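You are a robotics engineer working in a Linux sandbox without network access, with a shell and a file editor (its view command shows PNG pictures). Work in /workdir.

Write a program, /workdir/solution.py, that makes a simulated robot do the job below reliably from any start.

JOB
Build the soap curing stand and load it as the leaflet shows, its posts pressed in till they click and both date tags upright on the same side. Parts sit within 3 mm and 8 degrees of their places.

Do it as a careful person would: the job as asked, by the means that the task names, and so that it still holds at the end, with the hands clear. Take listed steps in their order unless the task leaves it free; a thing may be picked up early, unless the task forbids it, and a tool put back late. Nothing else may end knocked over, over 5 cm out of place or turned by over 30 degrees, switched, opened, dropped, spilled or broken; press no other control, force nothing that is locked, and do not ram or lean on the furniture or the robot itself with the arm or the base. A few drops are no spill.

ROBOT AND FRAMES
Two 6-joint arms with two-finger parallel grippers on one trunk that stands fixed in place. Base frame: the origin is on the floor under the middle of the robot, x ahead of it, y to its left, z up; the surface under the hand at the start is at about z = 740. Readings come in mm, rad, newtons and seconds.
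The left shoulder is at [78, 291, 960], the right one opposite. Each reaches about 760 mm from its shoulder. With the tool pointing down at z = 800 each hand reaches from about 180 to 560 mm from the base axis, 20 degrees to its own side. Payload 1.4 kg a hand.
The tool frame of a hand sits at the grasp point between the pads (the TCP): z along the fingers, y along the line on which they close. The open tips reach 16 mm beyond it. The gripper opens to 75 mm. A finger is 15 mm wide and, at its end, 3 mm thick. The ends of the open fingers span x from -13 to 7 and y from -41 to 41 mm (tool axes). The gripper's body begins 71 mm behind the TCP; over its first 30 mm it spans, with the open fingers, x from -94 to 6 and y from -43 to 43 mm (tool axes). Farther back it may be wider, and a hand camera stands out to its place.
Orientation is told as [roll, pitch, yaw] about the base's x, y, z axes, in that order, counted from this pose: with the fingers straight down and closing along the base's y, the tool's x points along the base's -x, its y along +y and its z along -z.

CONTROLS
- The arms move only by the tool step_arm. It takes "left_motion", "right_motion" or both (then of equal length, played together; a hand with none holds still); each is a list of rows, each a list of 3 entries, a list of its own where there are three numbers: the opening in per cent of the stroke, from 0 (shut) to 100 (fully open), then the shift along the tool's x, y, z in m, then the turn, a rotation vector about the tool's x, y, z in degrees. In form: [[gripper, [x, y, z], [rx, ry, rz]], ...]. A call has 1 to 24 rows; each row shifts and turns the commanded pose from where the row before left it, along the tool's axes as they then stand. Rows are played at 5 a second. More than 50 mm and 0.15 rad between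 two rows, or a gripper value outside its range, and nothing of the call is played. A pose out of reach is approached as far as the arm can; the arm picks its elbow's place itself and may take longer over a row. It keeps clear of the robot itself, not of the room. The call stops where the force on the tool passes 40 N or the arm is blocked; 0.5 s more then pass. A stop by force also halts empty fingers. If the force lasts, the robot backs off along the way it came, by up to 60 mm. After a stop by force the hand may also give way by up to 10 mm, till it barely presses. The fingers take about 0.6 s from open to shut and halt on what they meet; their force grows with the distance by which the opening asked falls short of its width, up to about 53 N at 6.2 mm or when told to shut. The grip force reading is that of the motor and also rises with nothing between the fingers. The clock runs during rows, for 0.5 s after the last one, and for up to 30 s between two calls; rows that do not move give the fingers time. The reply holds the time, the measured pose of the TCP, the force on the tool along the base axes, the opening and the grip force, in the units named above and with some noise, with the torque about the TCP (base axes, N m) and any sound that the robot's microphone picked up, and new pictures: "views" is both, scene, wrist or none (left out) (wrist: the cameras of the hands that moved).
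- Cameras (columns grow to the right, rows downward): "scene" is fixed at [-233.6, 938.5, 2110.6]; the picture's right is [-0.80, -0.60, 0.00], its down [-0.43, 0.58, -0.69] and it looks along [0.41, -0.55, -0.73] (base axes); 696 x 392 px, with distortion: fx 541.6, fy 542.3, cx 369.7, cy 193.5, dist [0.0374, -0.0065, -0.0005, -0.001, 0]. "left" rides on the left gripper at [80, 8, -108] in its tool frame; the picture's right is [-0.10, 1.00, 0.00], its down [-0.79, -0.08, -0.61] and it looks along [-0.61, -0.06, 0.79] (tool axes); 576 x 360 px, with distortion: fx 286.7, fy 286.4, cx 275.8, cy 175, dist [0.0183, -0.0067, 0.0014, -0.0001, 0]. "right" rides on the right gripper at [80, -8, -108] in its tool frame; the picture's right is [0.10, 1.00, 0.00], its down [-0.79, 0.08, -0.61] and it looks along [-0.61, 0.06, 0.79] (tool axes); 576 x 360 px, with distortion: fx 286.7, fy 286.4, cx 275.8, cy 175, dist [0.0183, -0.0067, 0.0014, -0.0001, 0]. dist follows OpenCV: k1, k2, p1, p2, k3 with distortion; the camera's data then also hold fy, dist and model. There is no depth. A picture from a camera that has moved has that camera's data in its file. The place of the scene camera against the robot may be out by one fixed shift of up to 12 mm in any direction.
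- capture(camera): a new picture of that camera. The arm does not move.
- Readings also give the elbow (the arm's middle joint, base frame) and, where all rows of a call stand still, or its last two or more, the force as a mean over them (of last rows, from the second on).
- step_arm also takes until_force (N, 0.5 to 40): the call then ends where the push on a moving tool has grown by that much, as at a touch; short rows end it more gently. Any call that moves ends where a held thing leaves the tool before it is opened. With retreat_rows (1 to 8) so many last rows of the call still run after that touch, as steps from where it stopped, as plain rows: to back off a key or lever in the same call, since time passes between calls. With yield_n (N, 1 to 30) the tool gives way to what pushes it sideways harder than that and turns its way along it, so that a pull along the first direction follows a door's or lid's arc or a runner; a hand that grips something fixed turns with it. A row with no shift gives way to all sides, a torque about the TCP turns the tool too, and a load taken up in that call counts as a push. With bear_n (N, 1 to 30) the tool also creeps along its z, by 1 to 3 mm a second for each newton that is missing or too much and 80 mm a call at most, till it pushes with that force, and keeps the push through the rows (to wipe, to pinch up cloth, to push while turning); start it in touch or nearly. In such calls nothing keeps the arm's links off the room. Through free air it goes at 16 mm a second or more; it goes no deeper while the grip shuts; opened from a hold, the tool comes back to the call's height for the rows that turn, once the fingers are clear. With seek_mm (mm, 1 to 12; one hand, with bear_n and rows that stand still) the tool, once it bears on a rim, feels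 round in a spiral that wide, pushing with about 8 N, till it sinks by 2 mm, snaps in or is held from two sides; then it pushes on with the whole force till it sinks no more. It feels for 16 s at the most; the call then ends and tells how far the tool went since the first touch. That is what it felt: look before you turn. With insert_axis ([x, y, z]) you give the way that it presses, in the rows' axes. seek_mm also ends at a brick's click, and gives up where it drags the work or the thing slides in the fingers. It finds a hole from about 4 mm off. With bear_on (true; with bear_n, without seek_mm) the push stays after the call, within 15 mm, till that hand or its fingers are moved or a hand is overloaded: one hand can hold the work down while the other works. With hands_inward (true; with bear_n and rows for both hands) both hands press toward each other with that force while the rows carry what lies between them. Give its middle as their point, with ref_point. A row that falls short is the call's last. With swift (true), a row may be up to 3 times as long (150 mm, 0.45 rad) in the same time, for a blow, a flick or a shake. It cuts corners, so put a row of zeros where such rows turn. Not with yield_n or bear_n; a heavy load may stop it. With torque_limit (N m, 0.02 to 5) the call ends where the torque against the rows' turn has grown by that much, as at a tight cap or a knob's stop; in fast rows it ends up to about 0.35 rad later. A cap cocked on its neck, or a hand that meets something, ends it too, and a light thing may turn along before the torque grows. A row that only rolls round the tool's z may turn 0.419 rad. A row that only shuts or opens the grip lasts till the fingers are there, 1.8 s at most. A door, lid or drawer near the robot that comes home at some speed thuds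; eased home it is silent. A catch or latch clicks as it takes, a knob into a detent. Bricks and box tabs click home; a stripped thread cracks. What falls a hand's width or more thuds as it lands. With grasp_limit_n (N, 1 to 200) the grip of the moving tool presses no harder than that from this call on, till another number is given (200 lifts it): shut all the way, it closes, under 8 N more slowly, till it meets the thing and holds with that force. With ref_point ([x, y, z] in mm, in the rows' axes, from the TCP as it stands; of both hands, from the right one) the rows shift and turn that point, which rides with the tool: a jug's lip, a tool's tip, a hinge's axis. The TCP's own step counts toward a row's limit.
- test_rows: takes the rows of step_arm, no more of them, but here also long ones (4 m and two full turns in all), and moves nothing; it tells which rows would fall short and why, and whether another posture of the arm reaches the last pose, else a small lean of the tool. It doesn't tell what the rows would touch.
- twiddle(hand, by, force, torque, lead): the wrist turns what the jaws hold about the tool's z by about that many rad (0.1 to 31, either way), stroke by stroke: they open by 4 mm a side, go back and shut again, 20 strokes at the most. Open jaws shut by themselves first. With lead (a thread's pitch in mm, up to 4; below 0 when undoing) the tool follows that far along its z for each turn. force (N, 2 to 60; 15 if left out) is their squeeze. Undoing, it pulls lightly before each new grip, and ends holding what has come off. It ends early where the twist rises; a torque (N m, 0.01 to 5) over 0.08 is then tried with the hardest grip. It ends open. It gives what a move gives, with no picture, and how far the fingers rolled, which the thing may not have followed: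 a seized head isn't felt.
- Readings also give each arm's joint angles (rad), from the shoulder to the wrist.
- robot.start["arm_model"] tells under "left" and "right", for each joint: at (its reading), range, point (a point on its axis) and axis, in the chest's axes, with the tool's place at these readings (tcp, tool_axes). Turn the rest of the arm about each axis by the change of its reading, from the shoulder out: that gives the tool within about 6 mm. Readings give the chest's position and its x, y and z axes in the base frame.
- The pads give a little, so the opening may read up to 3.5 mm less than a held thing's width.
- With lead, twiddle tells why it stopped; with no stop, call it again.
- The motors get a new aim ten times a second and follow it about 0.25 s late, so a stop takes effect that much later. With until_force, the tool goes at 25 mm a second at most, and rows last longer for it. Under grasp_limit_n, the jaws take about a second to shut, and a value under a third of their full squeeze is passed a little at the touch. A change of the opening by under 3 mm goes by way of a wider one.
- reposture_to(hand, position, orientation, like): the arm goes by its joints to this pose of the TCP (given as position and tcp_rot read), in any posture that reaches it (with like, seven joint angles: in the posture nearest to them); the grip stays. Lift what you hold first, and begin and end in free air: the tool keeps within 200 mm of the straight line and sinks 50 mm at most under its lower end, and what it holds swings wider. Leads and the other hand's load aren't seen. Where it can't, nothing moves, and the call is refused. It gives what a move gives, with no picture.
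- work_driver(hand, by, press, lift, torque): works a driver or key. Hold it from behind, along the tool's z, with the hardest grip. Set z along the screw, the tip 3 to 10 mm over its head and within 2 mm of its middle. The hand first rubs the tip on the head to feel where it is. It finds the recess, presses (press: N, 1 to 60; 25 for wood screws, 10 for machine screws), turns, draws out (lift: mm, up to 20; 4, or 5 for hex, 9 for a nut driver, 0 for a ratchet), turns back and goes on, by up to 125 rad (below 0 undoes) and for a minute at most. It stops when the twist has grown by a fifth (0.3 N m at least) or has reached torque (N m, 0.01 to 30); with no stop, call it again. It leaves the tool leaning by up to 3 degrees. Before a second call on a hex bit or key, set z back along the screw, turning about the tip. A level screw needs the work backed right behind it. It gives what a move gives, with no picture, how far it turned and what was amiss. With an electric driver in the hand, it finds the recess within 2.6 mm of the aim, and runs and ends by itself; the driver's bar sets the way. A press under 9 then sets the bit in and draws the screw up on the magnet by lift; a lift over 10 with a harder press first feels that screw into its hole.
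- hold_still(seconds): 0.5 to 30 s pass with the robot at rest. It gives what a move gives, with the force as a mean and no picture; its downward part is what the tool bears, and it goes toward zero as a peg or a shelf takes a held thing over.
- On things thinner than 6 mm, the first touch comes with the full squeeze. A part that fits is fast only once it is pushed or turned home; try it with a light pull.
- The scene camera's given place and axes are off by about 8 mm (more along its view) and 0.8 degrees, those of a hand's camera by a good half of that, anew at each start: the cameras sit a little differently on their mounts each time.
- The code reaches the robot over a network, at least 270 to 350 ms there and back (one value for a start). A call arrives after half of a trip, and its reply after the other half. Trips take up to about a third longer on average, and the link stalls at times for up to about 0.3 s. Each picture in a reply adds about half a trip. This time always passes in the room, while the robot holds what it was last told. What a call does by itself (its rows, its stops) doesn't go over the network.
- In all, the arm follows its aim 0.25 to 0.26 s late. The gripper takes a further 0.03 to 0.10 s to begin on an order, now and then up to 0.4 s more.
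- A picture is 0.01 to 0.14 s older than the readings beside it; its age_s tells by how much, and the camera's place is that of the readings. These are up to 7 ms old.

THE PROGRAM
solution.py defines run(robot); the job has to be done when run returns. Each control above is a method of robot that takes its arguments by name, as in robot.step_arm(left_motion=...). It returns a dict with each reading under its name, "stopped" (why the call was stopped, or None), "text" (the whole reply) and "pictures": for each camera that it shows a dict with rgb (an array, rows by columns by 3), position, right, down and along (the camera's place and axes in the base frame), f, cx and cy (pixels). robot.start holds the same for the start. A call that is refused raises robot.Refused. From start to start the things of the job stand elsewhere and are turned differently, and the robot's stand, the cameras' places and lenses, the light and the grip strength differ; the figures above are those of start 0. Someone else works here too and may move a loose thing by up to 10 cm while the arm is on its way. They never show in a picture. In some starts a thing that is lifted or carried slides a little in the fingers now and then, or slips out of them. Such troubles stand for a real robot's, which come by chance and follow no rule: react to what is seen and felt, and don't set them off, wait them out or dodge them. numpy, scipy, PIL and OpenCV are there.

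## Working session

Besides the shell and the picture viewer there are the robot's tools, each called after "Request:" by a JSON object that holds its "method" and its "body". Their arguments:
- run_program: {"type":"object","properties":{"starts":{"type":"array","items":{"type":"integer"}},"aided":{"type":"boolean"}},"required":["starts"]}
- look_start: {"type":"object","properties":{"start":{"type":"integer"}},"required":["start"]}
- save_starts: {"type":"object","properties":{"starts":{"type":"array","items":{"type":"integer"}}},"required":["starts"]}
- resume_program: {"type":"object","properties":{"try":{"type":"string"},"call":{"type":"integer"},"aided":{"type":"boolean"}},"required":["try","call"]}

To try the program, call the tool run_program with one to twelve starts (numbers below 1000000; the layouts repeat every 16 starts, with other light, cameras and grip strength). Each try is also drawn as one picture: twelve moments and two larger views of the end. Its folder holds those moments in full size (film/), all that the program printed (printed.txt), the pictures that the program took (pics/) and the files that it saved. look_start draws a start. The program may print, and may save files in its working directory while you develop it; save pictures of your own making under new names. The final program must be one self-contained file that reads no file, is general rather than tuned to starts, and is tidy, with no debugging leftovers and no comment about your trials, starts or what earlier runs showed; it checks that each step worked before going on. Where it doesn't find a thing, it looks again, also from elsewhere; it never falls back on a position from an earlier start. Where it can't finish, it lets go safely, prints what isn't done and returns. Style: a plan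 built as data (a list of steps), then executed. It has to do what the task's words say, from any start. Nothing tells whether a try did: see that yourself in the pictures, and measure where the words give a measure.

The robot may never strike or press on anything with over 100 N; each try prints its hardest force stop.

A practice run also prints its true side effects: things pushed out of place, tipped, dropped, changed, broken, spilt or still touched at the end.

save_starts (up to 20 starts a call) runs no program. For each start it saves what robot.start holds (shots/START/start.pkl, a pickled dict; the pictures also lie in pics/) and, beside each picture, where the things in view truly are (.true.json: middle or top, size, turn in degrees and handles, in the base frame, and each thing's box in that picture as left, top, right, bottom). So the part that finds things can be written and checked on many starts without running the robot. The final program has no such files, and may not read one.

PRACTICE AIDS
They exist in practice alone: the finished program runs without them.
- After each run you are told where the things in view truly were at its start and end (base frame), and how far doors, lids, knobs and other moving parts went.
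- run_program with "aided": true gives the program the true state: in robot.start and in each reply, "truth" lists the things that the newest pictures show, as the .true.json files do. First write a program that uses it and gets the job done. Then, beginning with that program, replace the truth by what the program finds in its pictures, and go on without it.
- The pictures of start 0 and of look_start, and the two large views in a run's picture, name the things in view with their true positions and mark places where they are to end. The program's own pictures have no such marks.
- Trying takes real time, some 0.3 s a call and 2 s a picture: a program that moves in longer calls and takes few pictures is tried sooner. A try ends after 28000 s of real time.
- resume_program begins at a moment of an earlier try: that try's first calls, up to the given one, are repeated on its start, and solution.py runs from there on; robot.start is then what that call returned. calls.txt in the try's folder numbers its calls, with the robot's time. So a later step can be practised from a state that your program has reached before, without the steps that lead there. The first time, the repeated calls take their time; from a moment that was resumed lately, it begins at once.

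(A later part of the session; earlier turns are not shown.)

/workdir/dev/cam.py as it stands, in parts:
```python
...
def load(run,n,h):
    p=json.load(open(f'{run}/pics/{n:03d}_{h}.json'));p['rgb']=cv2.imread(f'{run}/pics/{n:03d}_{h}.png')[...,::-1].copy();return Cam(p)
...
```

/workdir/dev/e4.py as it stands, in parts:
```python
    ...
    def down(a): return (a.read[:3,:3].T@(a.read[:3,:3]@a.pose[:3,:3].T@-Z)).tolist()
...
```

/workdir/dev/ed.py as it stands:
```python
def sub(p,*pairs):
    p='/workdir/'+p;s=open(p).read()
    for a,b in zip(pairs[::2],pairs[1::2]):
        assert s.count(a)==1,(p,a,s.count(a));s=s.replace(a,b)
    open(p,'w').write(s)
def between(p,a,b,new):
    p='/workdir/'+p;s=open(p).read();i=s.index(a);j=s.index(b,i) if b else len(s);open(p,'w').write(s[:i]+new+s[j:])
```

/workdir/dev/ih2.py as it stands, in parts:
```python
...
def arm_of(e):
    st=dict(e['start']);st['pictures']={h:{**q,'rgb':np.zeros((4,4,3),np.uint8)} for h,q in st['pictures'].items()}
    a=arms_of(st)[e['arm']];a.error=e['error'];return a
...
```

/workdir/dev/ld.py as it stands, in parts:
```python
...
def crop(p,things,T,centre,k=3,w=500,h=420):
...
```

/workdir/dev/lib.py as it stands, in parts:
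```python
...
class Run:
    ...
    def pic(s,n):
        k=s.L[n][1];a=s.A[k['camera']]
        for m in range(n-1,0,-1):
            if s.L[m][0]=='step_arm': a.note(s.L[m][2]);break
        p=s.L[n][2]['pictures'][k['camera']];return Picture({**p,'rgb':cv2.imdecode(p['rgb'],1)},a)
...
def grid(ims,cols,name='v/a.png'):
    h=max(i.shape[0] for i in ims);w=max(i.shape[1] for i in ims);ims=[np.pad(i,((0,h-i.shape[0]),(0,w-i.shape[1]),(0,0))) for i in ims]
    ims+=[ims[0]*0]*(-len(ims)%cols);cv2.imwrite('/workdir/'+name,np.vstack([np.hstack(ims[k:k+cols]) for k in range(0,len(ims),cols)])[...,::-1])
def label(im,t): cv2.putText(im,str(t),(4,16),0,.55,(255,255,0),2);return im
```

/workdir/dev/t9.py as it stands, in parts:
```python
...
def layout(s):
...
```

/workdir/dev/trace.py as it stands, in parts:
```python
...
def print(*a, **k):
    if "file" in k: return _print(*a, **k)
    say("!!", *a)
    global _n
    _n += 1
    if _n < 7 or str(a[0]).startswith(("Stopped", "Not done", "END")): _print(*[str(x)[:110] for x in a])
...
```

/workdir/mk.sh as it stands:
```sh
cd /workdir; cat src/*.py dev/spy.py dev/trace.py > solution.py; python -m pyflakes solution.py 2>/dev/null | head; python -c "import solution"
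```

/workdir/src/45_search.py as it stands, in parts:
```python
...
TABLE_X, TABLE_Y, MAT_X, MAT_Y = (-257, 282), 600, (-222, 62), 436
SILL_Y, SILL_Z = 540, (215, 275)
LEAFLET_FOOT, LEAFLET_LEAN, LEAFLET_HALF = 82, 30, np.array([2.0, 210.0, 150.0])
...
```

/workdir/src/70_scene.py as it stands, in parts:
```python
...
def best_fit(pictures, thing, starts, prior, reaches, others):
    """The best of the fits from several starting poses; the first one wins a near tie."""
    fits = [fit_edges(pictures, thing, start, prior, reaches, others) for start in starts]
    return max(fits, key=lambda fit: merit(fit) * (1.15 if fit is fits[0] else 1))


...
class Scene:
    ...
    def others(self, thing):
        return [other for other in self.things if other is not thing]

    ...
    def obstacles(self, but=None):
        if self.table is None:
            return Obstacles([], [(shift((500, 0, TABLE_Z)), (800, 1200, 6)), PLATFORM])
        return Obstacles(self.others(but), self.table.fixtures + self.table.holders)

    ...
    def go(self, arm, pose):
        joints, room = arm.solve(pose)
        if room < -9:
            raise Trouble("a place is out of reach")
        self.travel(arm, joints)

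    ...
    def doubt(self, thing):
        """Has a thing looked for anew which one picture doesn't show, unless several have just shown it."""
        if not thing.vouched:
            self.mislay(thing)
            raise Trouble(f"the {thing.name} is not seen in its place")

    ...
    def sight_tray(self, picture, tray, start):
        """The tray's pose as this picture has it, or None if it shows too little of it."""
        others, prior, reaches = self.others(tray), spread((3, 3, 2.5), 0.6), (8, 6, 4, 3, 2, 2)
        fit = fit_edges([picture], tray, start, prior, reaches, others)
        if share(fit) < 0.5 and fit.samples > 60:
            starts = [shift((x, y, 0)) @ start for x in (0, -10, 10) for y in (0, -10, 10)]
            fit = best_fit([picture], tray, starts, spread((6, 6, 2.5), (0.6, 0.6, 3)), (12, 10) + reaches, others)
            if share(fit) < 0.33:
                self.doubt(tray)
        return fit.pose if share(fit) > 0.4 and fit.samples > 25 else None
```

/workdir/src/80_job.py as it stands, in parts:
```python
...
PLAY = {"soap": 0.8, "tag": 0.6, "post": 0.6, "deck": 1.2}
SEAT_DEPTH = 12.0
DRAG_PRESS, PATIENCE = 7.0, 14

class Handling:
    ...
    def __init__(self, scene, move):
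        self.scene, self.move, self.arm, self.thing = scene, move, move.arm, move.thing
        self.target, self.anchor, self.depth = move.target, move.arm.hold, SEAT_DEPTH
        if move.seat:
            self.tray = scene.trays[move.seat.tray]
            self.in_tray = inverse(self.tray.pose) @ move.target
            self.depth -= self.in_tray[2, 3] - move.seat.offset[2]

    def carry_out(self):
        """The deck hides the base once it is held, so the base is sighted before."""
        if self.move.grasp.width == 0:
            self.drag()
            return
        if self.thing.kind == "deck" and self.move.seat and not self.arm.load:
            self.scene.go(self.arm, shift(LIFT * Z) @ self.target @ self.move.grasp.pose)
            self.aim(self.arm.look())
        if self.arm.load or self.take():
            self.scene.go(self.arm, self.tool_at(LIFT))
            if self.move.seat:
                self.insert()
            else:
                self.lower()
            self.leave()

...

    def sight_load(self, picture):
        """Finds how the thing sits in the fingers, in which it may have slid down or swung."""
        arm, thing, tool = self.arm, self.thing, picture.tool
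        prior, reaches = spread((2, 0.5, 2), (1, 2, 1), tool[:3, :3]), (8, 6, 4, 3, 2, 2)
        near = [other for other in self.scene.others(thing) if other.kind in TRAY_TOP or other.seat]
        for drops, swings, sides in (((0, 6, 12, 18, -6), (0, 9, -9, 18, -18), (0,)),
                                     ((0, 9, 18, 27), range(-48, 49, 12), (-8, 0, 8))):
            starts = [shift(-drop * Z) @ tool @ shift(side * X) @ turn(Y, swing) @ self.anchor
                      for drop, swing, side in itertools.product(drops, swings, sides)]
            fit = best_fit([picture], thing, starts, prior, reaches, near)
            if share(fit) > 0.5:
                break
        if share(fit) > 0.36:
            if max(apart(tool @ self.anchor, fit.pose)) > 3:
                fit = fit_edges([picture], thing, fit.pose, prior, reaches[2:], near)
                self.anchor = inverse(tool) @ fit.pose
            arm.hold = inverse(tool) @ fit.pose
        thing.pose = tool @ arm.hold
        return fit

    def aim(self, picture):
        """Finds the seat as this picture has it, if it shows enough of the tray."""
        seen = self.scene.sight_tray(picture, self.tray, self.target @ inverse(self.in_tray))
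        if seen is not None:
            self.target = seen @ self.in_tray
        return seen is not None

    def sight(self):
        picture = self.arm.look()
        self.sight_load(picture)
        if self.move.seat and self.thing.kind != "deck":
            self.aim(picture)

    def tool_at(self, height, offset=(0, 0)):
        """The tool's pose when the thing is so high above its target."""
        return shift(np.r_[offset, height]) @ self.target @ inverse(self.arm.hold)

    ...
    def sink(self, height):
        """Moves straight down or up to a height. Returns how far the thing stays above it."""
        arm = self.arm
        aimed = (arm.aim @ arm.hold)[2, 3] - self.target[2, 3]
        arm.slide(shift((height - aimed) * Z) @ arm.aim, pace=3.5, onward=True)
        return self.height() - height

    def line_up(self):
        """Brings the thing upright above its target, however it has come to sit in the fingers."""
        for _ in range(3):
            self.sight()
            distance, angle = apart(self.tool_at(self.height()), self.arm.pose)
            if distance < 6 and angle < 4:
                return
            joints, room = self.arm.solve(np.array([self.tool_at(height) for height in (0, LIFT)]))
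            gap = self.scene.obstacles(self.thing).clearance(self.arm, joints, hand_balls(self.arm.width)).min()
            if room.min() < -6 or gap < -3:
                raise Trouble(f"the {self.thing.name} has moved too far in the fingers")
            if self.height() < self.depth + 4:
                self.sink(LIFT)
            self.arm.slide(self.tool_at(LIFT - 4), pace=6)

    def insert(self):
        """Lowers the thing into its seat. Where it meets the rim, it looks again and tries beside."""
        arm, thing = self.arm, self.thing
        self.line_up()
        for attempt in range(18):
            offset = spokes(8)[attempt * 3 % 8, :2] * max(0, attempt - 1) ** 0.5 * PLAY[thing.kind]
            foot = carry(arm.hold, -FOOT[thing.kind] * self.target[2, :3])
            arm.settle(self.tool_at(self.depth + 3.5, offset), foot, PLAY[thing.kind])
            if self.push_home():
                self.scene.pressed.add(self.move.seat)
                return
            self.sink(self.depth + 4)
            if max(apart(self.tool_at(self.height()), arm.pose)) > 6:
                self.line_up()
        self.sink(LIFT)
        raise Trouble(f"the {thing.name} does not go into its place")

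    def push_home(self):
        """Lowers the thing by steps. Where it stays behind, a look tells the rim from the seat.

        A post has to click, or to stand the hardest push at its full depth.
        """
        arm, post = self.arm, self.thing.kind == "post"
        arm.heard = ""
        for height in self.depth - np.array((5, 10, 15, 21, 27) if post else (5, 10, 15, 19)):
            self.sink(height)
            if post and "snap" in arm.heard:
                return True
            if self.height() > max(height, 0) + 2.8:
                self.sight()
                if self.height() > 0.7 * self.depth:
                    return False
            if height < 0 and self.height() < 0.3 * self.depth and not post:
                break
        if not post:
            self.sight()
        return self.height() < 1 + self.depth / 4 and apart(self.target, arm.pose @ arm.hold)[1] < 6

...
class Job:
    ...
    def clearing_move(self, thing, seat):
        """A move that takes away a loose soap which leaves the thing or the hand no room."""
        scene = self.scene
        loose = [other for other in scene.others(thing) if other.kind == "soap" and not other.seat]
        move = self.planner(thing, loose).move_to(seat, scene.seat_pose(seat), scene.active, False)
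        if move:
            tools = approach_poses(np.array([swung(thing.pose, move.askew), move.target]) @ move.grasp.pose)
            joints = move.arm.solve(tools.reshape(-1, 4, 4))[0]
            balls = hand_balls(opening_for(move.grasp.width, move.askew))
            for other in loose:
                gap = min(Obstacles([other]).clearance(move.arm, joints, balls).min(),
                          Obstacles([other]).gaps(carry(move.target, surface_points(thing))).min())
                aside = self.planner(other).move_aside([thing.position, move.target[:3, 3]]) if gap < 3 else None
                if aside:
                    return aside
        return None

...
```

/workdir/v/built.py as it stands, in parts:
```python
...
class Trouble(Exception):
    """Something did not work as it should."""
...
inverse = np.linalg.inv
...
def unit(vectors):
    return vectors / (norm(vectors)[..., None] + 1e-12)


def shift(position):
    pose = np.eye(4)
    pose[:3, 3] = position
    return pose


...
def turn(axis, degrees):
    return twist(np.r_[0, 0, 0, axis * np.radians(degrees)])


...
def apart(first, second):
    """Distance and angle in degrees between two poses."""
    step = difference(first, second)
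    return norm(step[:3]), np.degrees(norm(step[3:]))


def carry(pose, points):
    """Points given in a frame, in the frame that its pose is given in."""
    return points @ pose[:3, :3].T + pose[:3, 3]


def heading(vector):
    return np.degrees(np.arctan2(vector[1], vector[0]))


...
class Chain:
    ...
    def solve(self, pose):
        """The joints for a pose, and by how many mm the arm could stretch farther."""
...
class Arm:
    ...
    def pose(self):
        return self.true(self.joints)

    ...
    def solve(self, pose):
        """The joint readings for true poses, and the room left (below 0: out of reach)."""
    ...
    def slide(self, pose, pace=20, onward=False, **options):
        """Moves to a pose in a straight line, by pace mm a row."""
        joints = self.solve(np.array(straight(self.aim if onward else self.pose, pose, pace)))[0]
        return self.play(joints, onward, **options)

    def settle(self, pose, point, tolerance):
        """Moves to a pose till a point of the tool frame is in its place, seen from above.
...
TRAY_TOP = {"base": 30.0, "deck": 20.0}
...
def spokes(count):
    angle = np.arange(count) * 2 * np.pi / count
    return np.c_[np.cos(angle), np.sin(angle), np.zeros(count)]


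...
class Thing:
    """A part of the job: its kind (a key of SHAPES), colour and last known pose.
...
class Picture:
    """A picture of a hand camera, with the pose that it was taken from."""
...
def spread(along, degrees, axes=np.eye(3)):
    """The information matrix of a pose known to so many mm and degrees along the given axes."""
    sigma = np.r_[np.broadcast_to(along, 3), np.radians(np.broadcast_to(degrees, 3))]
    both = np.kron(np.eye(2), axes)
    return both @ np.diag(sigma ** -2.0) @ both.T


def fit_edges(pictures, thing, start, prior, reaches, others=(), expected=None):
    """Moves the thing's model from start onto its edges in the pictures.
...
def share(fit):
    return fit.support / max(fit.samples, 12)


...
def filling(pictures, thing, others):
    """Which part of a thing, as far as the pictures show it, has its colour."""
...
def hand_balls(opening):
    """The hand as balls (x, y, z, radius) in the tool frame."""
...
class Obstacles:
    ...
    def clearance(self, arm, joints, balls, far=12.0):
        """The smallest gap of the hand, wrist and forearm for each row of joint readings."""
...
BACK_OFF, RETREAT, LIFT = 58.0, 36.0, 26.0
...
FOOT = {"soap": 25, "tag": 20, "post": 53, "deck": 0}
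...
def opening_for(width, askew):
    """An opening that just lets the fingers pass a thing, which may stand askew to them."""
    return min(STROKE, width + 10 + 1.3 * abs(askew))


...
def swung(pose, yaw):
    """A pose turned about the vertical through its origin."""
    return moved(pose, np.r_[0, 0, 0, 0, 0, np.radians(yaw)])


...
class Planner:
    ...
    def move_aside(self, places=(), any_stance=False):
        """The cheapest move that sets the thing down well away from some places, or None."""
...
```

```bash
cd /workdir/dev; python - <<'E'
from ed import sub
s=open('/workdir/src/80_job.py').read()
old=s[s.index("    def sight_load(self, picture):"):s.index("    def aim(self, picture):")]
new='''    def sight_load(self, picture):
        """Finds how the thing sits in the fingers, in which it may have slid or swung."""
        arm, thing, tool = self.arm, self.thing, picture.tool
        model, held = Thing(thing.kind, thing.colour, None, gripped=True), tool @ self.anchor
        prior, reaches = spread((2, 0.5, 2), (1, 2, 1), tool[:3, :3]), (8, 6, 4, 3, 2, 2)
        near = [other for other in self.scene.others(thing) if other.kind in TRAY_TOP or other.seat]
        ahead = unit(np.cross(tool[:3, 1], Z))

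        def worth(fit):
            model.pose, (distance, angle) = fit.pose, apart(held, fit.pose)
            change = np.clip(2 * distance + angle - 4, 0, 10) + 0.25 * distance + 0.8 * angle
            return 130 * fit.support / (fit.samples + 10) + 40 * filling([picture], model, near) - change

        fit = fit_edges([picture], model, held, prior, reaches, near)
        in_view = fit.samples > 22
        for enough, *slips in SLIPS:
            if in_view and share(fit) < enough - 0.2 * (thing.kind == "deck"):
                starts = [shift(side * ahead - drop * Z) @ tool @ turn(Y, swing) @ self.anchor
                          for drop, side, swing in itertools.product(*slips)]
                fit = max([fit] + [fit_edges([picture], model, start, prior, reaches, near) for start in starts], key=worth)
        if in_view and share(fit) > 0.36:
            if max(apart(held, fit.pose)) > 3:
                fit = fit_edges([picture], model, fit.pose, prior, reaches[2:], near)
                self.anchor = inverse(tool) @ fit.pose
            arm.hold = inverse(tool) @ fit.pose
        thing.pose = tool @ arm.hold
        return fit

'''
sub('src/80_job.py',old,new,
'''SEAT_DEPTH = 12.0
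''','''SEAT_DEPTH, ABOVE_SOAPS = 12.0, 58.0
# Slips in the fingers to look for while less than a share of the edges agrees: down, ahead and round.
SLIPS = ((0.8, (0, 6, 12, 18, -6), (0,), (0, 9, -9, 18, -18)),
         (0.6, (-10, 0, 10, 20), (-24, -12, 0, 12, 24), range(-48, 49, 12)))
''',
'''            self.scene.go(self.arm, self.tool_at(LIFT))
            if self.move.seat:
''','''            self.scene.go(self.arm, self.tool_at(self.hover))
            if self.move.seat:
''',
'''        self.target, self.anchor, self.depth = move.target, move.arm.hold, SEAT_DEPTH
''','''        self.target, self.anchor, self.depth = move.target, move.arm.hold, SEAT_DEPTH
        self.hover = ABOVE_SOAPS if move.seat and move.thing.kind == "tag" else LIFT
''')
s=open('/workdir/src/80_job.py').read()
old=s[s.index("    def line_up(self):"):s.index("    def push_home(self):")]
new='''    def line_up(self, height):
        """Brings the thing upright above its target, however it has come to sit in the fingers."""
        for _ in range(3):
            self.sight()
            distance, angle = apart(self.tool_at(self.height()), self.arm.pose)
            if distance < 6 and angle < 4:
                return
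            joints, room = self.arm.solve(np.array([self.tool_at(0), self.tool_at(height)]))
            gap = self.scene.obstacles(self.thing).clearance(self.arm, joints, hand_balls(self.arm.width)).min()
            if room.min() < -6 or gap < -3:
                self.sink(self.hover)
                raise Trouble(f"the {self.thing.name} has moved too far in the fingers")
            if self.height() < height - 10:
                self.sink(height)
            self.arm.slide(self.tool_at(height - 4), pace=6)

    def come_down(self):
        """Lines the thing up. A tag is first sighted above the soaps, which hide it lower down."""
        if self.hover > LIFT:
            self.line_up(self.hover)
            self.arm.settle(self.tool_at(self.hover - 6), self.foot(), 1.5)
            self.arm.slide(self.tool_at(LIFT), pace=5)
        self.line_up(self.hover)

    def foot(self):
        """The lowest point of the held thing, in the tool frame."""
        return carry(self.arm.hold, -FOOT[self.thing.kind] * self.target[2, :3])

    def insert(self):
        """Lowers the thing into its seat. Where it meets the rim, it looks again and tries beside."""
        arm, thing = self.arm, self.thing
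        self.come_down()
        for attempt in range(18):
            offset = spokes(8)[attempt * 3 % 8, :2] * max(0, attempt - 1) ** 0.5 * PLAY[thing.kind]
            arm.settle(self.tool_at(self.depth + 3.5, offset), self.foot(), PLAY[thing.kind])
            if self.push_home():
                self.scene.pressed.add(self.move.seat)
                return
            self.sink(self.depth + 4)
            if attempt % 4 == 3 or max(apart(self.tool_at(self.height()), arm.pose)) > 6:
                self.sink(self.hover)
                self.come_down()
        self.sink(self.hover)
        raise Trouble(f"the {thing.name} does not go into its place")

'''
sub('src/80_job.py',old,new,'''        self.line_up()
        for height in (3, -3''','''        self.line_up(LIFT)
        for height in (3, -3''')
sub('src/70_scene.py','''        if share(fit) < 0.5 and fit.samples > 60:
            starts = [shift((x, y, 0)) @ start for x in (0, -10, 10) for y in (0, -10, 10)]
            fit = best_fit([picture], tray, starts, spread((6, 6, 2.5), (0.6, 0.6, 3)), (12, 10) + reaches, others)
            if share(fit) < 0.33:
                self.doubt(tray)
        return fit.pose if share(fit) > 0.4 and fit.samples > 25 else None''','''        if share(fit) < 0.5 and fit.samples > 60:
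            starts = [shift((x, y, 0)) @ start for x in (0, -10, 10) for y in (0, -10, 10)]
            wide = best_fit([picture], tray, starts, spread((6, 6, 2.5), (0.6, 0.6, 3)), (12, 10) + reaches, others)
            fit = wide if share(wide) > max(0.5, share(fit) + 0.12) else fit
            if share(wide) < 0.33:
                self.doubt(tray)
        return fit.pose if share(fit) > 0.4 and fit.samples > 14 else None''')
sub('src/45_search.py','SILL_Y, SILL_Z = 540, (215, 275)','SILL_Y, SILL_Z = 527, (200, 290)')
E
cat t9.py; cd ..; sh mk.sh
```

```text
from lib import *
cv2.setNumThreads(1)
def layout(s):
    st=pickle.load(open('/workdir/shots/%d/start.pkl'%s,'rb'));TT,b=truth_things(s)
    class R: start=st;Refused=KeyError
    J=Job(R,PLAN);sc=J.scene
    from tr import things
    tr={t['name']:t for t in things(s)}
    T=[Thing(k,c,level(np.r_[tr[n]['centre'][:2],746],tr[n]['yaw']+90)) for k,c,n in (('base','brown','curing stand base'),('deck','wood','upper deck'))]
    if os.path.exists('/workdir/v/things%d.pkl'%s):
        class U(pickle.Unpickler):
            def find_class(s,m,n): return Table if n=='Table' else super().find_class(m,n)
        tab0,L=U(open('/workdir/v/things%d.pkl'%s,'rb')).load();ly=tab0.leaflet[0][1,3]-tab0.origin[1]
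        for t in TT:
            if t.kind=='soap':
                M=min((M for k,c,M in L if c==t.colour),key=lambda M:norm(M[:3,3]-t.position)).copy();M[:3,3]=t.position;t.pose=M
    else: ly=0
    seq=[0*X,0*X,ly*Y]
    import lib;old=lib.best_shift;lib.best_shift=lambda *a:seq.pop(0)
    tab=Table([],Thing('base','',shift(b)));lib.best_shift=old
    tab.holders=[(shift((b[0]-188,b[1]+307,753)),np.array([20,112,7.]))]+[(shift(np.r_[t.position[:2],754]),np.array([13,19,8.])) for t in TT if t.kind=='tag']
    sc.table,sc.things,sc.trays=tab,T+TT,{t.kind:t for t in T}
    return J
def biased(J,pitch):
    for a in J.scene.arms:
        a.error=np.zeros(15);a.error[3]=np.radians(pitch);a.error[6]=4.6*pitch
        ahead=hand_pose(a.chain.shoulder+(340,0,-60));a.error[6:9]-=a.true(a.chain.solve(ahead)[0])[:3,3]-ahead[:3,3]
def lean_of(M): return int(np.degrees(np.arctan2(-M[2,0],-M[2,2])))
if __name__=='__main__':
  for s in map(int,sys.argv[1:]):
    J=layout(s);sc=J.scene;sc.inspect=lambda t:0;biased(J,float(os.environ.get('P',0)));t0=time.process_time();n=0;out=[]
    while J.open_seats(*PLAN) and n<60:
        seats=J.open_seats(*PLAN);n+=1
        try: m=J.next_move(seats)
        except Trouble as e:
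            t=[t for t in sc.things if not t.seat and (t.kind,t.colour)==seats[0][:2]][0];out.append('\n   STUCK %s %s\n'%(t.name,t.position));t.seat=seats[0];t.pose=sc.seat_pose(t.seat);continue
        t=m.thing;sc.active=m.arm
        if m.grasp.width==0: out.append('DRAG %s'%(m.target[:3,3]-t.position))
        if not m.seat or m.cost>2.9 or m.askew or t.kind in os.environ.get('SHOW',''): out.append('[%s %s%s w%d l%d>%d a%s %s c%.1f%s]'%(t.name[:6],m.arm.name[0],t.position[:2].astype(int),m.grasp.width,lean_of(t.pose@m.grasp.pose),lean_of(m.target@m.grasp.pose),m.askew,'' if m.seat else 'STAGE',m.cost,' z%d'%m.grasp.pose[2,3] if t.kind=='post' else ''))
        t.pose,t.seat=m.target,m.seat
    print(s,'moves',n,'cpu %.0f'%(time.process_time()-t0),' '.join(out),flush=True)
```

```bash
cd /workdir/dev; (timeout 500 python t9.py 1 10 11 0 2 3 4 5 > ../v/o1.txt & timeout 500 python t9.py 14 15 13 12 9 8 7 6 > ../v/o2.txt; wait); cat ../v/o1.txt ../v/o2.txt
```

```text
1 moves 19 cpu 34 [clay s r[ 621 -434] w22 l45>45 a20  c3.0] [charco r[ 737 -332] w70 l52>52 a0  c6.4] [honey  r[ 613 -253] w22 l52>52 a-40  c5.6]
10 moves 20 cpu 34 [clay s l[475 343] w22 l30>30 a-10  c2.6] [honey  r[ 661 -427] w22 l52>52 a30  c4.5] [rose s l[625 214] w70 l45>45 a0 STAGE c6.7]
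11 moves 19 cpu 55 
0 moves 19 cpu 47 [clay s l[368 386] w22 l29>30 a-10  c1.7] [charco r[ 725 -335] w22 l52>52 a-10  c3.6]
2 moves 21 cpu 52 [charco r[ 683 -514] w70 l45>45 a0  c3.7] [clay s r[ 628 -638] w70 l43>-45 a0  c6.0] [clay s l[641  50] w70 l44>-45 a0 STAGE c7.9] [rose s l[623 177] w70 l39>-44 a0 STAGE c6.9]
3 moves 19 cpu 42 [rose s l[575 434] w22 l37>37 a10  c3.3] [orange r[ 348 -332] w3 l40>40 a0  c4.4]
4 moves 20 cpu 32 [charco l[718 162] w22 l52>52 a40  c5.8] [honey  r[ 635 -477] w22 l52>52 a-10  c2.9] [rose s l[588 332] w70 l22>22 a0 STAGE c6.1]
5 moves 19 cpu 46 [clay s l[474 300] w22 l52>52 a0  c3.0] [rose s l[630 329] w70 l43>-45 a0  c3.6] [rose s r[493 233] w70 l52>52 a0  c3.8]
14 moves 19 cpu 56 [honey  r[ 367 -491] w70 l-36>52 a0  c3.7] [honey  r[ 665 -306] w22 l53>52 a20  c3.8]
15 moves 60 cpu 137 [clay s l[591 204] w22 l52>52 a10  c4.4] DRAG [-33.16 -11.19   0.  ] [charco r[ 702 -618] w0 l60>60 a0 STAGE c-14.8] [honey  r[ 517 -501] w22 l14>15 a0 STAGE c0.1] [honey  r[ 534 -492] w22 l15>15 a0 STAGE c0.1] [honey  r[ 534 -492] w22 l15>15 a0 STAGE c0.1] [honey  r[ 534 -492] w22 l15>15 a0 STAGE c0.1] [honey  r[ 534 -492] w22 l15>15 a0 STAGE c0.1] [honey  r[ 534 -492] w22 l15>15 a0 STAGE c0.1] [honey  r[ 534 -492] w22 l15>15 a0 STAGE c0.1] [honey  r[ 534 -492] w22 l15>15 a0 STAGE c0.1] [honey  r[ 534 -492] w22 l15>15 a0 STAGE c0.1] [honey  r[ 534 -492] w22 l15>15 a0 STAGE c0.1] [honey  r[ 534 -492] w22 l15>15 a0 STAGE c0.1] [honey  r[ 534 -492] w22 l15>15 a0 STAGE c0.1] [honey  r[ 534 -492] w22 l15>15 a0 STAGE c0.1] [honey  r[ 534 -492] w22 l15>15 a0 STAGE c0.1] [honey  r[ 534 -492] w22 l15>15 a0 STAGE c0.1] [honey  r[ 534 -492] w22 l15>15 a0 STAGE c0.1] [honey  r[ 534 -492] w22 l15>15 a0 STAGE c0.1] [honey  r[ 534 -492] w22 l15>15 a0 STAGE c0.1] [honey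  r[ 534 -492] w22 l15>15 a0 STAGE c0.1] [honey  r[ 534 -492] w22 l15>15 a0 STAGE c0.1] [honey  r[ 534 -492] w22 l15>15 a0 STAGE c0.1] [honey  r[ 534 -492] w22 l15>15 a0 STAGE c0.1] [honey  r[ 534 -492] w22 l15>15 a0 STAGE c0.1] [honey  r[ 534 -492] w22 l15>15 a0 STAGE c0.1] [honey  r[ 534 -492] w22 l15>15 a0 STAGE c0.1] [honey  r[ 534 -492] w22 l15>15 a0 STAGE c0.1] [honey  r[ 534 -492] w22 l15>15 a0 STAGE c0.1] [honey  r[ 534 -492] w22 l15>15 a0 STAGE c0.1] [honey  r[ 534 -492] w22 l15>15 a0 STAGE c0.1] [honey  r[ 534 -492] w22 l15>15 a0 STAGE c0.1] [honey  r[ 534 -492] w22 l15>15 a0 STAGE c0.1] [honey  r[ 534 -492] w22 l15>15 a0 STAGE c0.1] [honey  r[ 534 -492] w22 l15>15 a0 STAGE c0.1] [honey  r[ 534 -492] w22 l15>15 a0 STAGE c0.1] [honey  r[ 534 -492] w22 l15>15 a0 STAGE c0.1] [honey  r[ 534 -492] w22 l15>15 a0 STAGE c0.1] [honey  r[ 534 -492] w22 l15>15 a0 STAGE c0.1] [honey  r[ 534 -492] w22 l15>15 a0 STAGE c0.1] [honey  r[ 534 -492] w22 l15>15 a0 STAGE c0.1] [honey  r[ 534 -492] w22 l15>15 a0 STAGE c0.1] [honey  r[ 534 -492] w22 l15>15 a0 STAGE c0.1] [honey  r[ 534 -492] w22 l15>15 a0 STAGE c0.1] [honey  r[ 534 -492] w22 l15>15 a0 STAGE c0.1] [honey  r[ 534 -492] w22 l15>15 a0 STAGE c0.1] [honey  r[ 534 -492] w22 l15>15 a0 STAGE c0.1] [honey  r[ 534 -492] w22 l15>15 a0 STAGE c0.1] [honey  r[ 534 -492] w22 l15>15 a0 STAGE c0.1] [honey  r[ 534 -492] w22 l15>15 a0 STAGE c0.1] [honey  r[ 534 -492] w22 l15>15 a0 STAGE c0.1] [honey  r[ 534 -492] w22 l15>15 a0 STAGE c0.1] [honey  r[ 534 -492] w22 l15>15 a0 STAGE c0.1] [honey  r[ 534 -492] w22 l15>15 a0 STAGE c0.1] [honey  r[ 534 -492] w22 l15>15 a0 STAGE c0.1] [honey  r[ 534 -492] w22 l15>15 a0 STAGE c0.1]
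13 moves 20 cpu 63 [charco l[545 389] w50 l14>15 a0 STAGE c7.5] [charco l[484 258] w70 l-37>52 a0  c3.0] [honey  r[ 671 -340] w22 l42>45 a-40  c5.7]
12 moves 23 cpu 40 [clay s l[422 333] w22 l53>52 a0  c3.5] [charco l[498 308] w22 l14>15 a0 STAGE c4.4] [clay s r[ 665 -439] w22 l44>45 a40  c5.7] [rose s l[568 332] w22 l51>52 a30  c5.1] [rose s l[544  85] w22 l29>29 a0 STAGE c5.0] [honey  r[ 624 -639] w50 l44>-45 a-20 STAGE c14.2] [honey  r[ 569 -472] w22 l52>-37 a0 STAGE c5.2]
9 moves 22 cpu 35 [clay s r[592 152] w22 l52>52 a20  c4.3] [clay s r[ 687 -484] w50 l44>45 a20 STAGE c16.7] [clay s r[ 464 -312] w70 l-29>60 a0  c6.2] [charco r[ 400 -538] w70 l43>-45 a0 STAGE c10.2] [deck r[436 -94] w50 l0>0 a0 STAGE c5.2] [rose s l[603 241] w22 l53>52 a-20  c3.3]
8 moves 21 cpu 32 [clay s l[613 188] w22 l39>37 a0 STAGE c5.0] [charco r[ 484 -586] w70 l44>-45 a0 STAGE c10.6] [rose s r[485 242] w22 l52>52 a10  c3.1] [rose s l[703 198] w22 l52>52 a40  c6.6]
7 moves 20 cpu 56 [rose s l[565 146] w22 l30>29 a0 STAGE c4.3]
6 moves 20 cpu 67 [clay s r[445 171] w22 l30>30 a10  c2.2] [rose s l[585  99] w70 l44>-45 a0 STAGE c6.7]
```

```bash
cd /workdir/dev; python - <<'E'
from ed import sub
sub('src/80_job.py','''move_aside([thing.position, move.target[:3, 3]]) if gap < 3 else None
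                if aside:
                    return aside
''','''move_aside(places + [other.position]) if gap < 3 else None
                if aside:
                    return aside
''','''            balls = hand_balls(opening_for(move.grasp.width, move.askew))
            for other in loose:''','''            balls = hand_balls(opening_for(move.grasp.width, move.askew))
            places = [thing.position, move.target[:3, 3]]
            for other in loose:''')
E
timeout 500 python t9.py 15 > ../v/o1.txt & P=3 timeout 500 python t9.py 15 > ../v/o2.txt; wait; cut -c1-1200 ../v/o1.txt ../v/o2.txt; python - <<'E'
from t9 import *
J=layout(15);print(J.scene.table.origin);[print(t.name,t.position,t.pose[2,:3],heading(t.pose[:3,0])) for t in J.scene.things]
E
grep -n "#7[6-9] \|#8[0-3] " -A1 ../runs/014_start15/log.txt | cut -c1-220
```

```text
15 moves 21 cpu 65 [clay s l[591 204] w22 l52>52 a10  c4.4] DRAG [-33.16 -11.19   0.  ] [charco r[ 702 -618] w0 l60>60 a0 STAGE c-14.8] [honey  r[ 517 -501] w22 l37>37 a0 STAGE c1.1] [charco r[ 668 -629] w22 l52>52 a40  c6.2] [rose s r[640  67] w22 l52>52 a20  c4.0] [rose s l[466 242] w70 l-29>60 a0  c4.5]
15 moves 22 cpu 73 [clay s l[591 204] w22 l52>52 a10  c4.0] DRAG [-26.27  23.12   0.  ] [charco r[ 702 -618] w0 l60>60 a0 STAGE c-17.9] [honey  r[ 517 -501] w22 l37>37 a0 STAGE c1.1] [honey  r[ 481 -593] w22 l22>22 a0 STAGE c1.7] [charco r[ 675 -594] w70 l53>52 a0  c3.8] [rose s r[640  67] w22 l52>52 a20  c3.6] [rose s l[466 242] w70 l-36>52 a0  c3.9]
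[ 536. -222.  740.]
base [ 536. -222.  746.] [0. 0. 1.] 0.0
deck [ 397. -243.  746.] [0. 0. 1.] 172.0
charcoal soap [ 702. -618.  765.] [-0.   -0.01  1.  ] 96.6641712980446
clay soap [425.  62. 771.] [0.01 0.   1.  ] 3.8784662724618735
charcoal soap [ 438. -507.  771.] [-0.  0.  1.] 133.4082144185455
clay soap [591. 204. 771.] [0. 0. 1.] 90.03919640003959
charcoal soap [559.  41. 771.] [ 0. -0.  1.] 93.11519353417484
clay soap [ 336. -671.  765.] [-0. -0.  1.] -176.03224952419177
rose soap [640.  67. 765.] [ 0.01 -0.03  1.  ] 158.45113940691158
honey soap [ 517. -501.  771.] [-0.   -0.01  1.  ] 61.68506745592861
rose soap [466. 242. 751.] [0.   1.   0.01] -168.0168129788127
honey soap [ 481. -593.  771.] [-0.   -0.01  1.  ] 120.46133446153227
rose soap [436.  13. 771.] [-0.    0.01  1.  ] -0.14744579215828216
honey soap [ 398. -594.  771.] [-0.01  0.    1.  ] 133.55931397579525
blue tag [ 348. -572.  766.] [0. 0. 1.] 0.0
orange tag [ 348. -482.  766.] [0. 0. 1.] 0.0
post [348.   7. 802.] [0. 0. 1.] 0.0
post [348.  59. 802.] [0. 0. 1.] 0.0
post [348. 111. 802.] [0. 0. 1.] 0.0
post [348. 163. 802.] [0. 0. 1.] 0.0
96:   #76 picture right
97-  load [-0.1 -0.1  0.1 -0.   0.1  0. ] share 0.77 n60 rel [-0.1 -0.4 -0.4 -0.   0.3  0.2]
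--
100:   #77 t173/271/24 r n1 grasp=5 [ 534.1 -183.8  804.3] F [-3.4 -1.   4.3] w 22.1 7.1  
101:   #78 t174/273/24 r n1  [ 533.6 -183.5  802.3] F [-3.4 -1.2  0.8] w 30.0 0.1  
102:   #79 t176/275/24 r n5 grasp=25 [ 530.  -183.3  834.4] F [ 1.5 -0.2 -0.9] w 30.0 0.0  
103:   #80 picture right
104-  tray [ 0.6  1.7  1.2 -0.1 -0.2  0.1] 
--
106:   #81 t182/283/25 r n19  [ 322.7 -685.8  854.8] F [ 1.6 -0.8  1.2] w 43.8 0.2 stopped in row 19 (right hand): the arm was blocked; the commanded pose is now the measured one 
107:   #82 t184/286/25 r n4  [ 374.2 -648.3  881.7] F [-2.7  4.2 -0.7] w 43.8 0.1  
108-!! Trying again: the arm was stopped on its way
--
110:   #83 t187/289/26 r n5  [ 321.2 -684.3  839.1] F [-1.2  1.4 -0.1] w 43.8 0.1  
111-   #84 picture right
```

Request:
{"method": "look_start", "body": {"start": 15}}

```text
time_s: 0.0
left_position: [293.1, 410.1, 966.9]
left_tcp_rot: [0.005, 0.001, 0.006]
left_contact_force: [-0.2, 0.1, 1.1]
left_ft_torque: [-0.01, 0.01, 0.01]
left_gripper_width: 74.9
left_finger_force: 0.1
left_joint angles: [-0.377, 0.099, 0.0, 1.772, 1.269, 1.578, -0.37]
left_elbow: [102.9, 319.2, 1223.6]
right_position: [217.5, -504.6, 969.7]
right_tcp_rot: [-0.004, 0.004, -0.003]
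right_contact_force: [-0.6, 0.1, -0.7]
right_ft_torque: [0.02, 0.0, -0.01]
right_gripper_width: 75.2
right_finger_force: 0.1
right_joint angles: [-0.791, 0.059, 0.0, 1.806, 1.278, 1.574, -0.789]
right_elbow: [83.3, -326.4, 1222.8]
chest position: [-0.1, -0.1, 960.2]
chest axes: [[1.0, -0.0002, 0.0], [0.0002, 1.0, 0.0], [0.0, 0.0, 1.0]]
pictures: runs/018_start15/pics/000_scene.png, runs/018_start15/pics/000_right.png, runs/018_start15/pics/000_left.png
```

View /workdir/runs/018_start15/pics/000_scene.png

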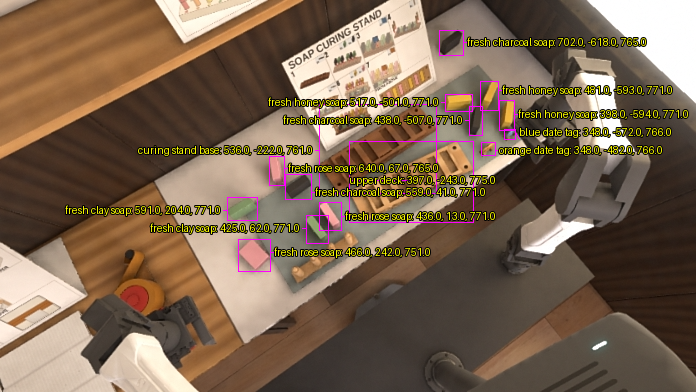

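```bash
cd /workdir/runs; for r in 01[0-7]_start*; do if [ -f $r/log.txt ]; then echo $r moves $(grep -c "^MOVE" $r/log.txt) posts $(grep -c "^MOVE post" $r/log.txt) : $(grep "slipped out" $r/log.txt | sed 's/.*again: the //; s/ slipped.*//' | tr '\n' ','); fi; done; cat ../dev/x_grip.py | head -40; ls 016_start0 | head -20
```

```text
012_start5 moves 0 posts 0 :
013_start5 moves 0 posts 0 :
014_start1 moves 7 posts 0 :
014_start12 moves 10 posts 0 :
014_start15 moves 27 posts 0 : clay soap,clay soap,
014_start2 moves 29 posts 4 : clay soap,
014_start5 moves 21 posts 0 :
014_start9 moves 25 posts 8 :
015_start5 moves 0 posts 0 :
016_start0 moves 2 posts 0 :
016_start11 moves 2 posts 0 :
016_start6 moves 2 posts 0 :
016_start7 moves 2 posts 0 :
017_start3 moves 29 posts 4 : rose soap,
017_start4 moves 31 posts 8 : rose soap,rose soap,
017_start9 moves 22 posts 4 :


def _run(robot):
    def rows(openings, **k):
        r = robot.step_arm(right_motion=[[o / .75, [0, 0, 2e-4 * (-1) ** (i + robot.n)], [0, 0, 0]] for i, o in enumerate(openings)], **k)
        return r["right_gripper_width"]
    def soaps():
        robot.capture(camera="right")
        return [(t["name"][6:10], t["centre"], t["tilt"]) for t in robot.truth if norm(np.array(t["centre"]) - goal[:3, 3]) < 70 and "base" not in t["name"]]
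    job = Job(robot, PLAN); sc = job.scene; sc.survey(); arm = sc.arms[0]
    job.work_off([Step("", PLAN[0].seats[2:4])])
    tag = [t for t in sc.things if t.name == "blue tag"][0]; seat = PLAN[1].seats[0]; goal = sc.seat_pose(seat)
    h = Handling(sc, job.planner(tag).move_to(seat, sc.seat_pose(seat), arm, True))
    h.take(); sc.go(arm, h.tool_at(LIFT)); h.insert()
    say("TEST before", soaps())
    V = dict(a=(25, 0, [41]), b=(200, 37, [40.5]), c=(25, 0, [38, 39, 40, 41]), d=(200, 0, [41]), e=(25, 0, [44]), f=(200, 37, [44]))
    order = {-122: "abcdfe", -172: "bdface", -72: "cadbfe", -22: "dfbace"}[int(round((goal[1, 3] + 22) / 50) * 50 - 22)]
    for v in order:
        lim, hold, ask = V[v]
        for rep in range(7):
            rows([hold] * 6, grasp_limit_n=lim)
            say("TEST", v, rows(ask), soaps())
calls.txt
film.png
log.pkl
log.txt
printed.txt
solution.py
state.pkl
```

```bash
cd /workdir/dev; python - <<'E'
from ih3 import *
ims=[]
for d in '017_start4 017_start9 017_start3'.split():
    for e in pickle.load(open('/workdir/v/ih_%s.pkl'%d,'rb')):
        if e['kind']!='post': continue
        a=arm_of(e);anchor=e['hold']
        for k,s in enumerate(e['steps'][:1]):
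            a.width=s['width'];p=Picture({**s['shot'],'rgb':cv2.imdecode(s['shot']['rgb'],1)},a);near=[Thing(*x) for x in s['near']]
            t=Thing('post',e['colour'],p.tool@anchor,True)
            ims.append(label(crop(p,[],near,carry(t.pose,-20*Z),2.8,250,420),'%s %d lean %d'%(d[2]+d[9:],s['n'],np.degrees(np.arctan2(-p.tool[2,0],-p.tool[2,2])))))
R=Run('017_start9');ims=ims[:6]
for x in R.S:
    if x[1] in('confirm post','confirm blue tag','confirm orange tag'):
        p=R.pic(x[0]);ims.append(label(crop(p,[],[],carry(p.tool,np.array([0,0,70.])),2.8,250,420),x[0]))
grid(ims,6)
E
```

```text
(no output)
```

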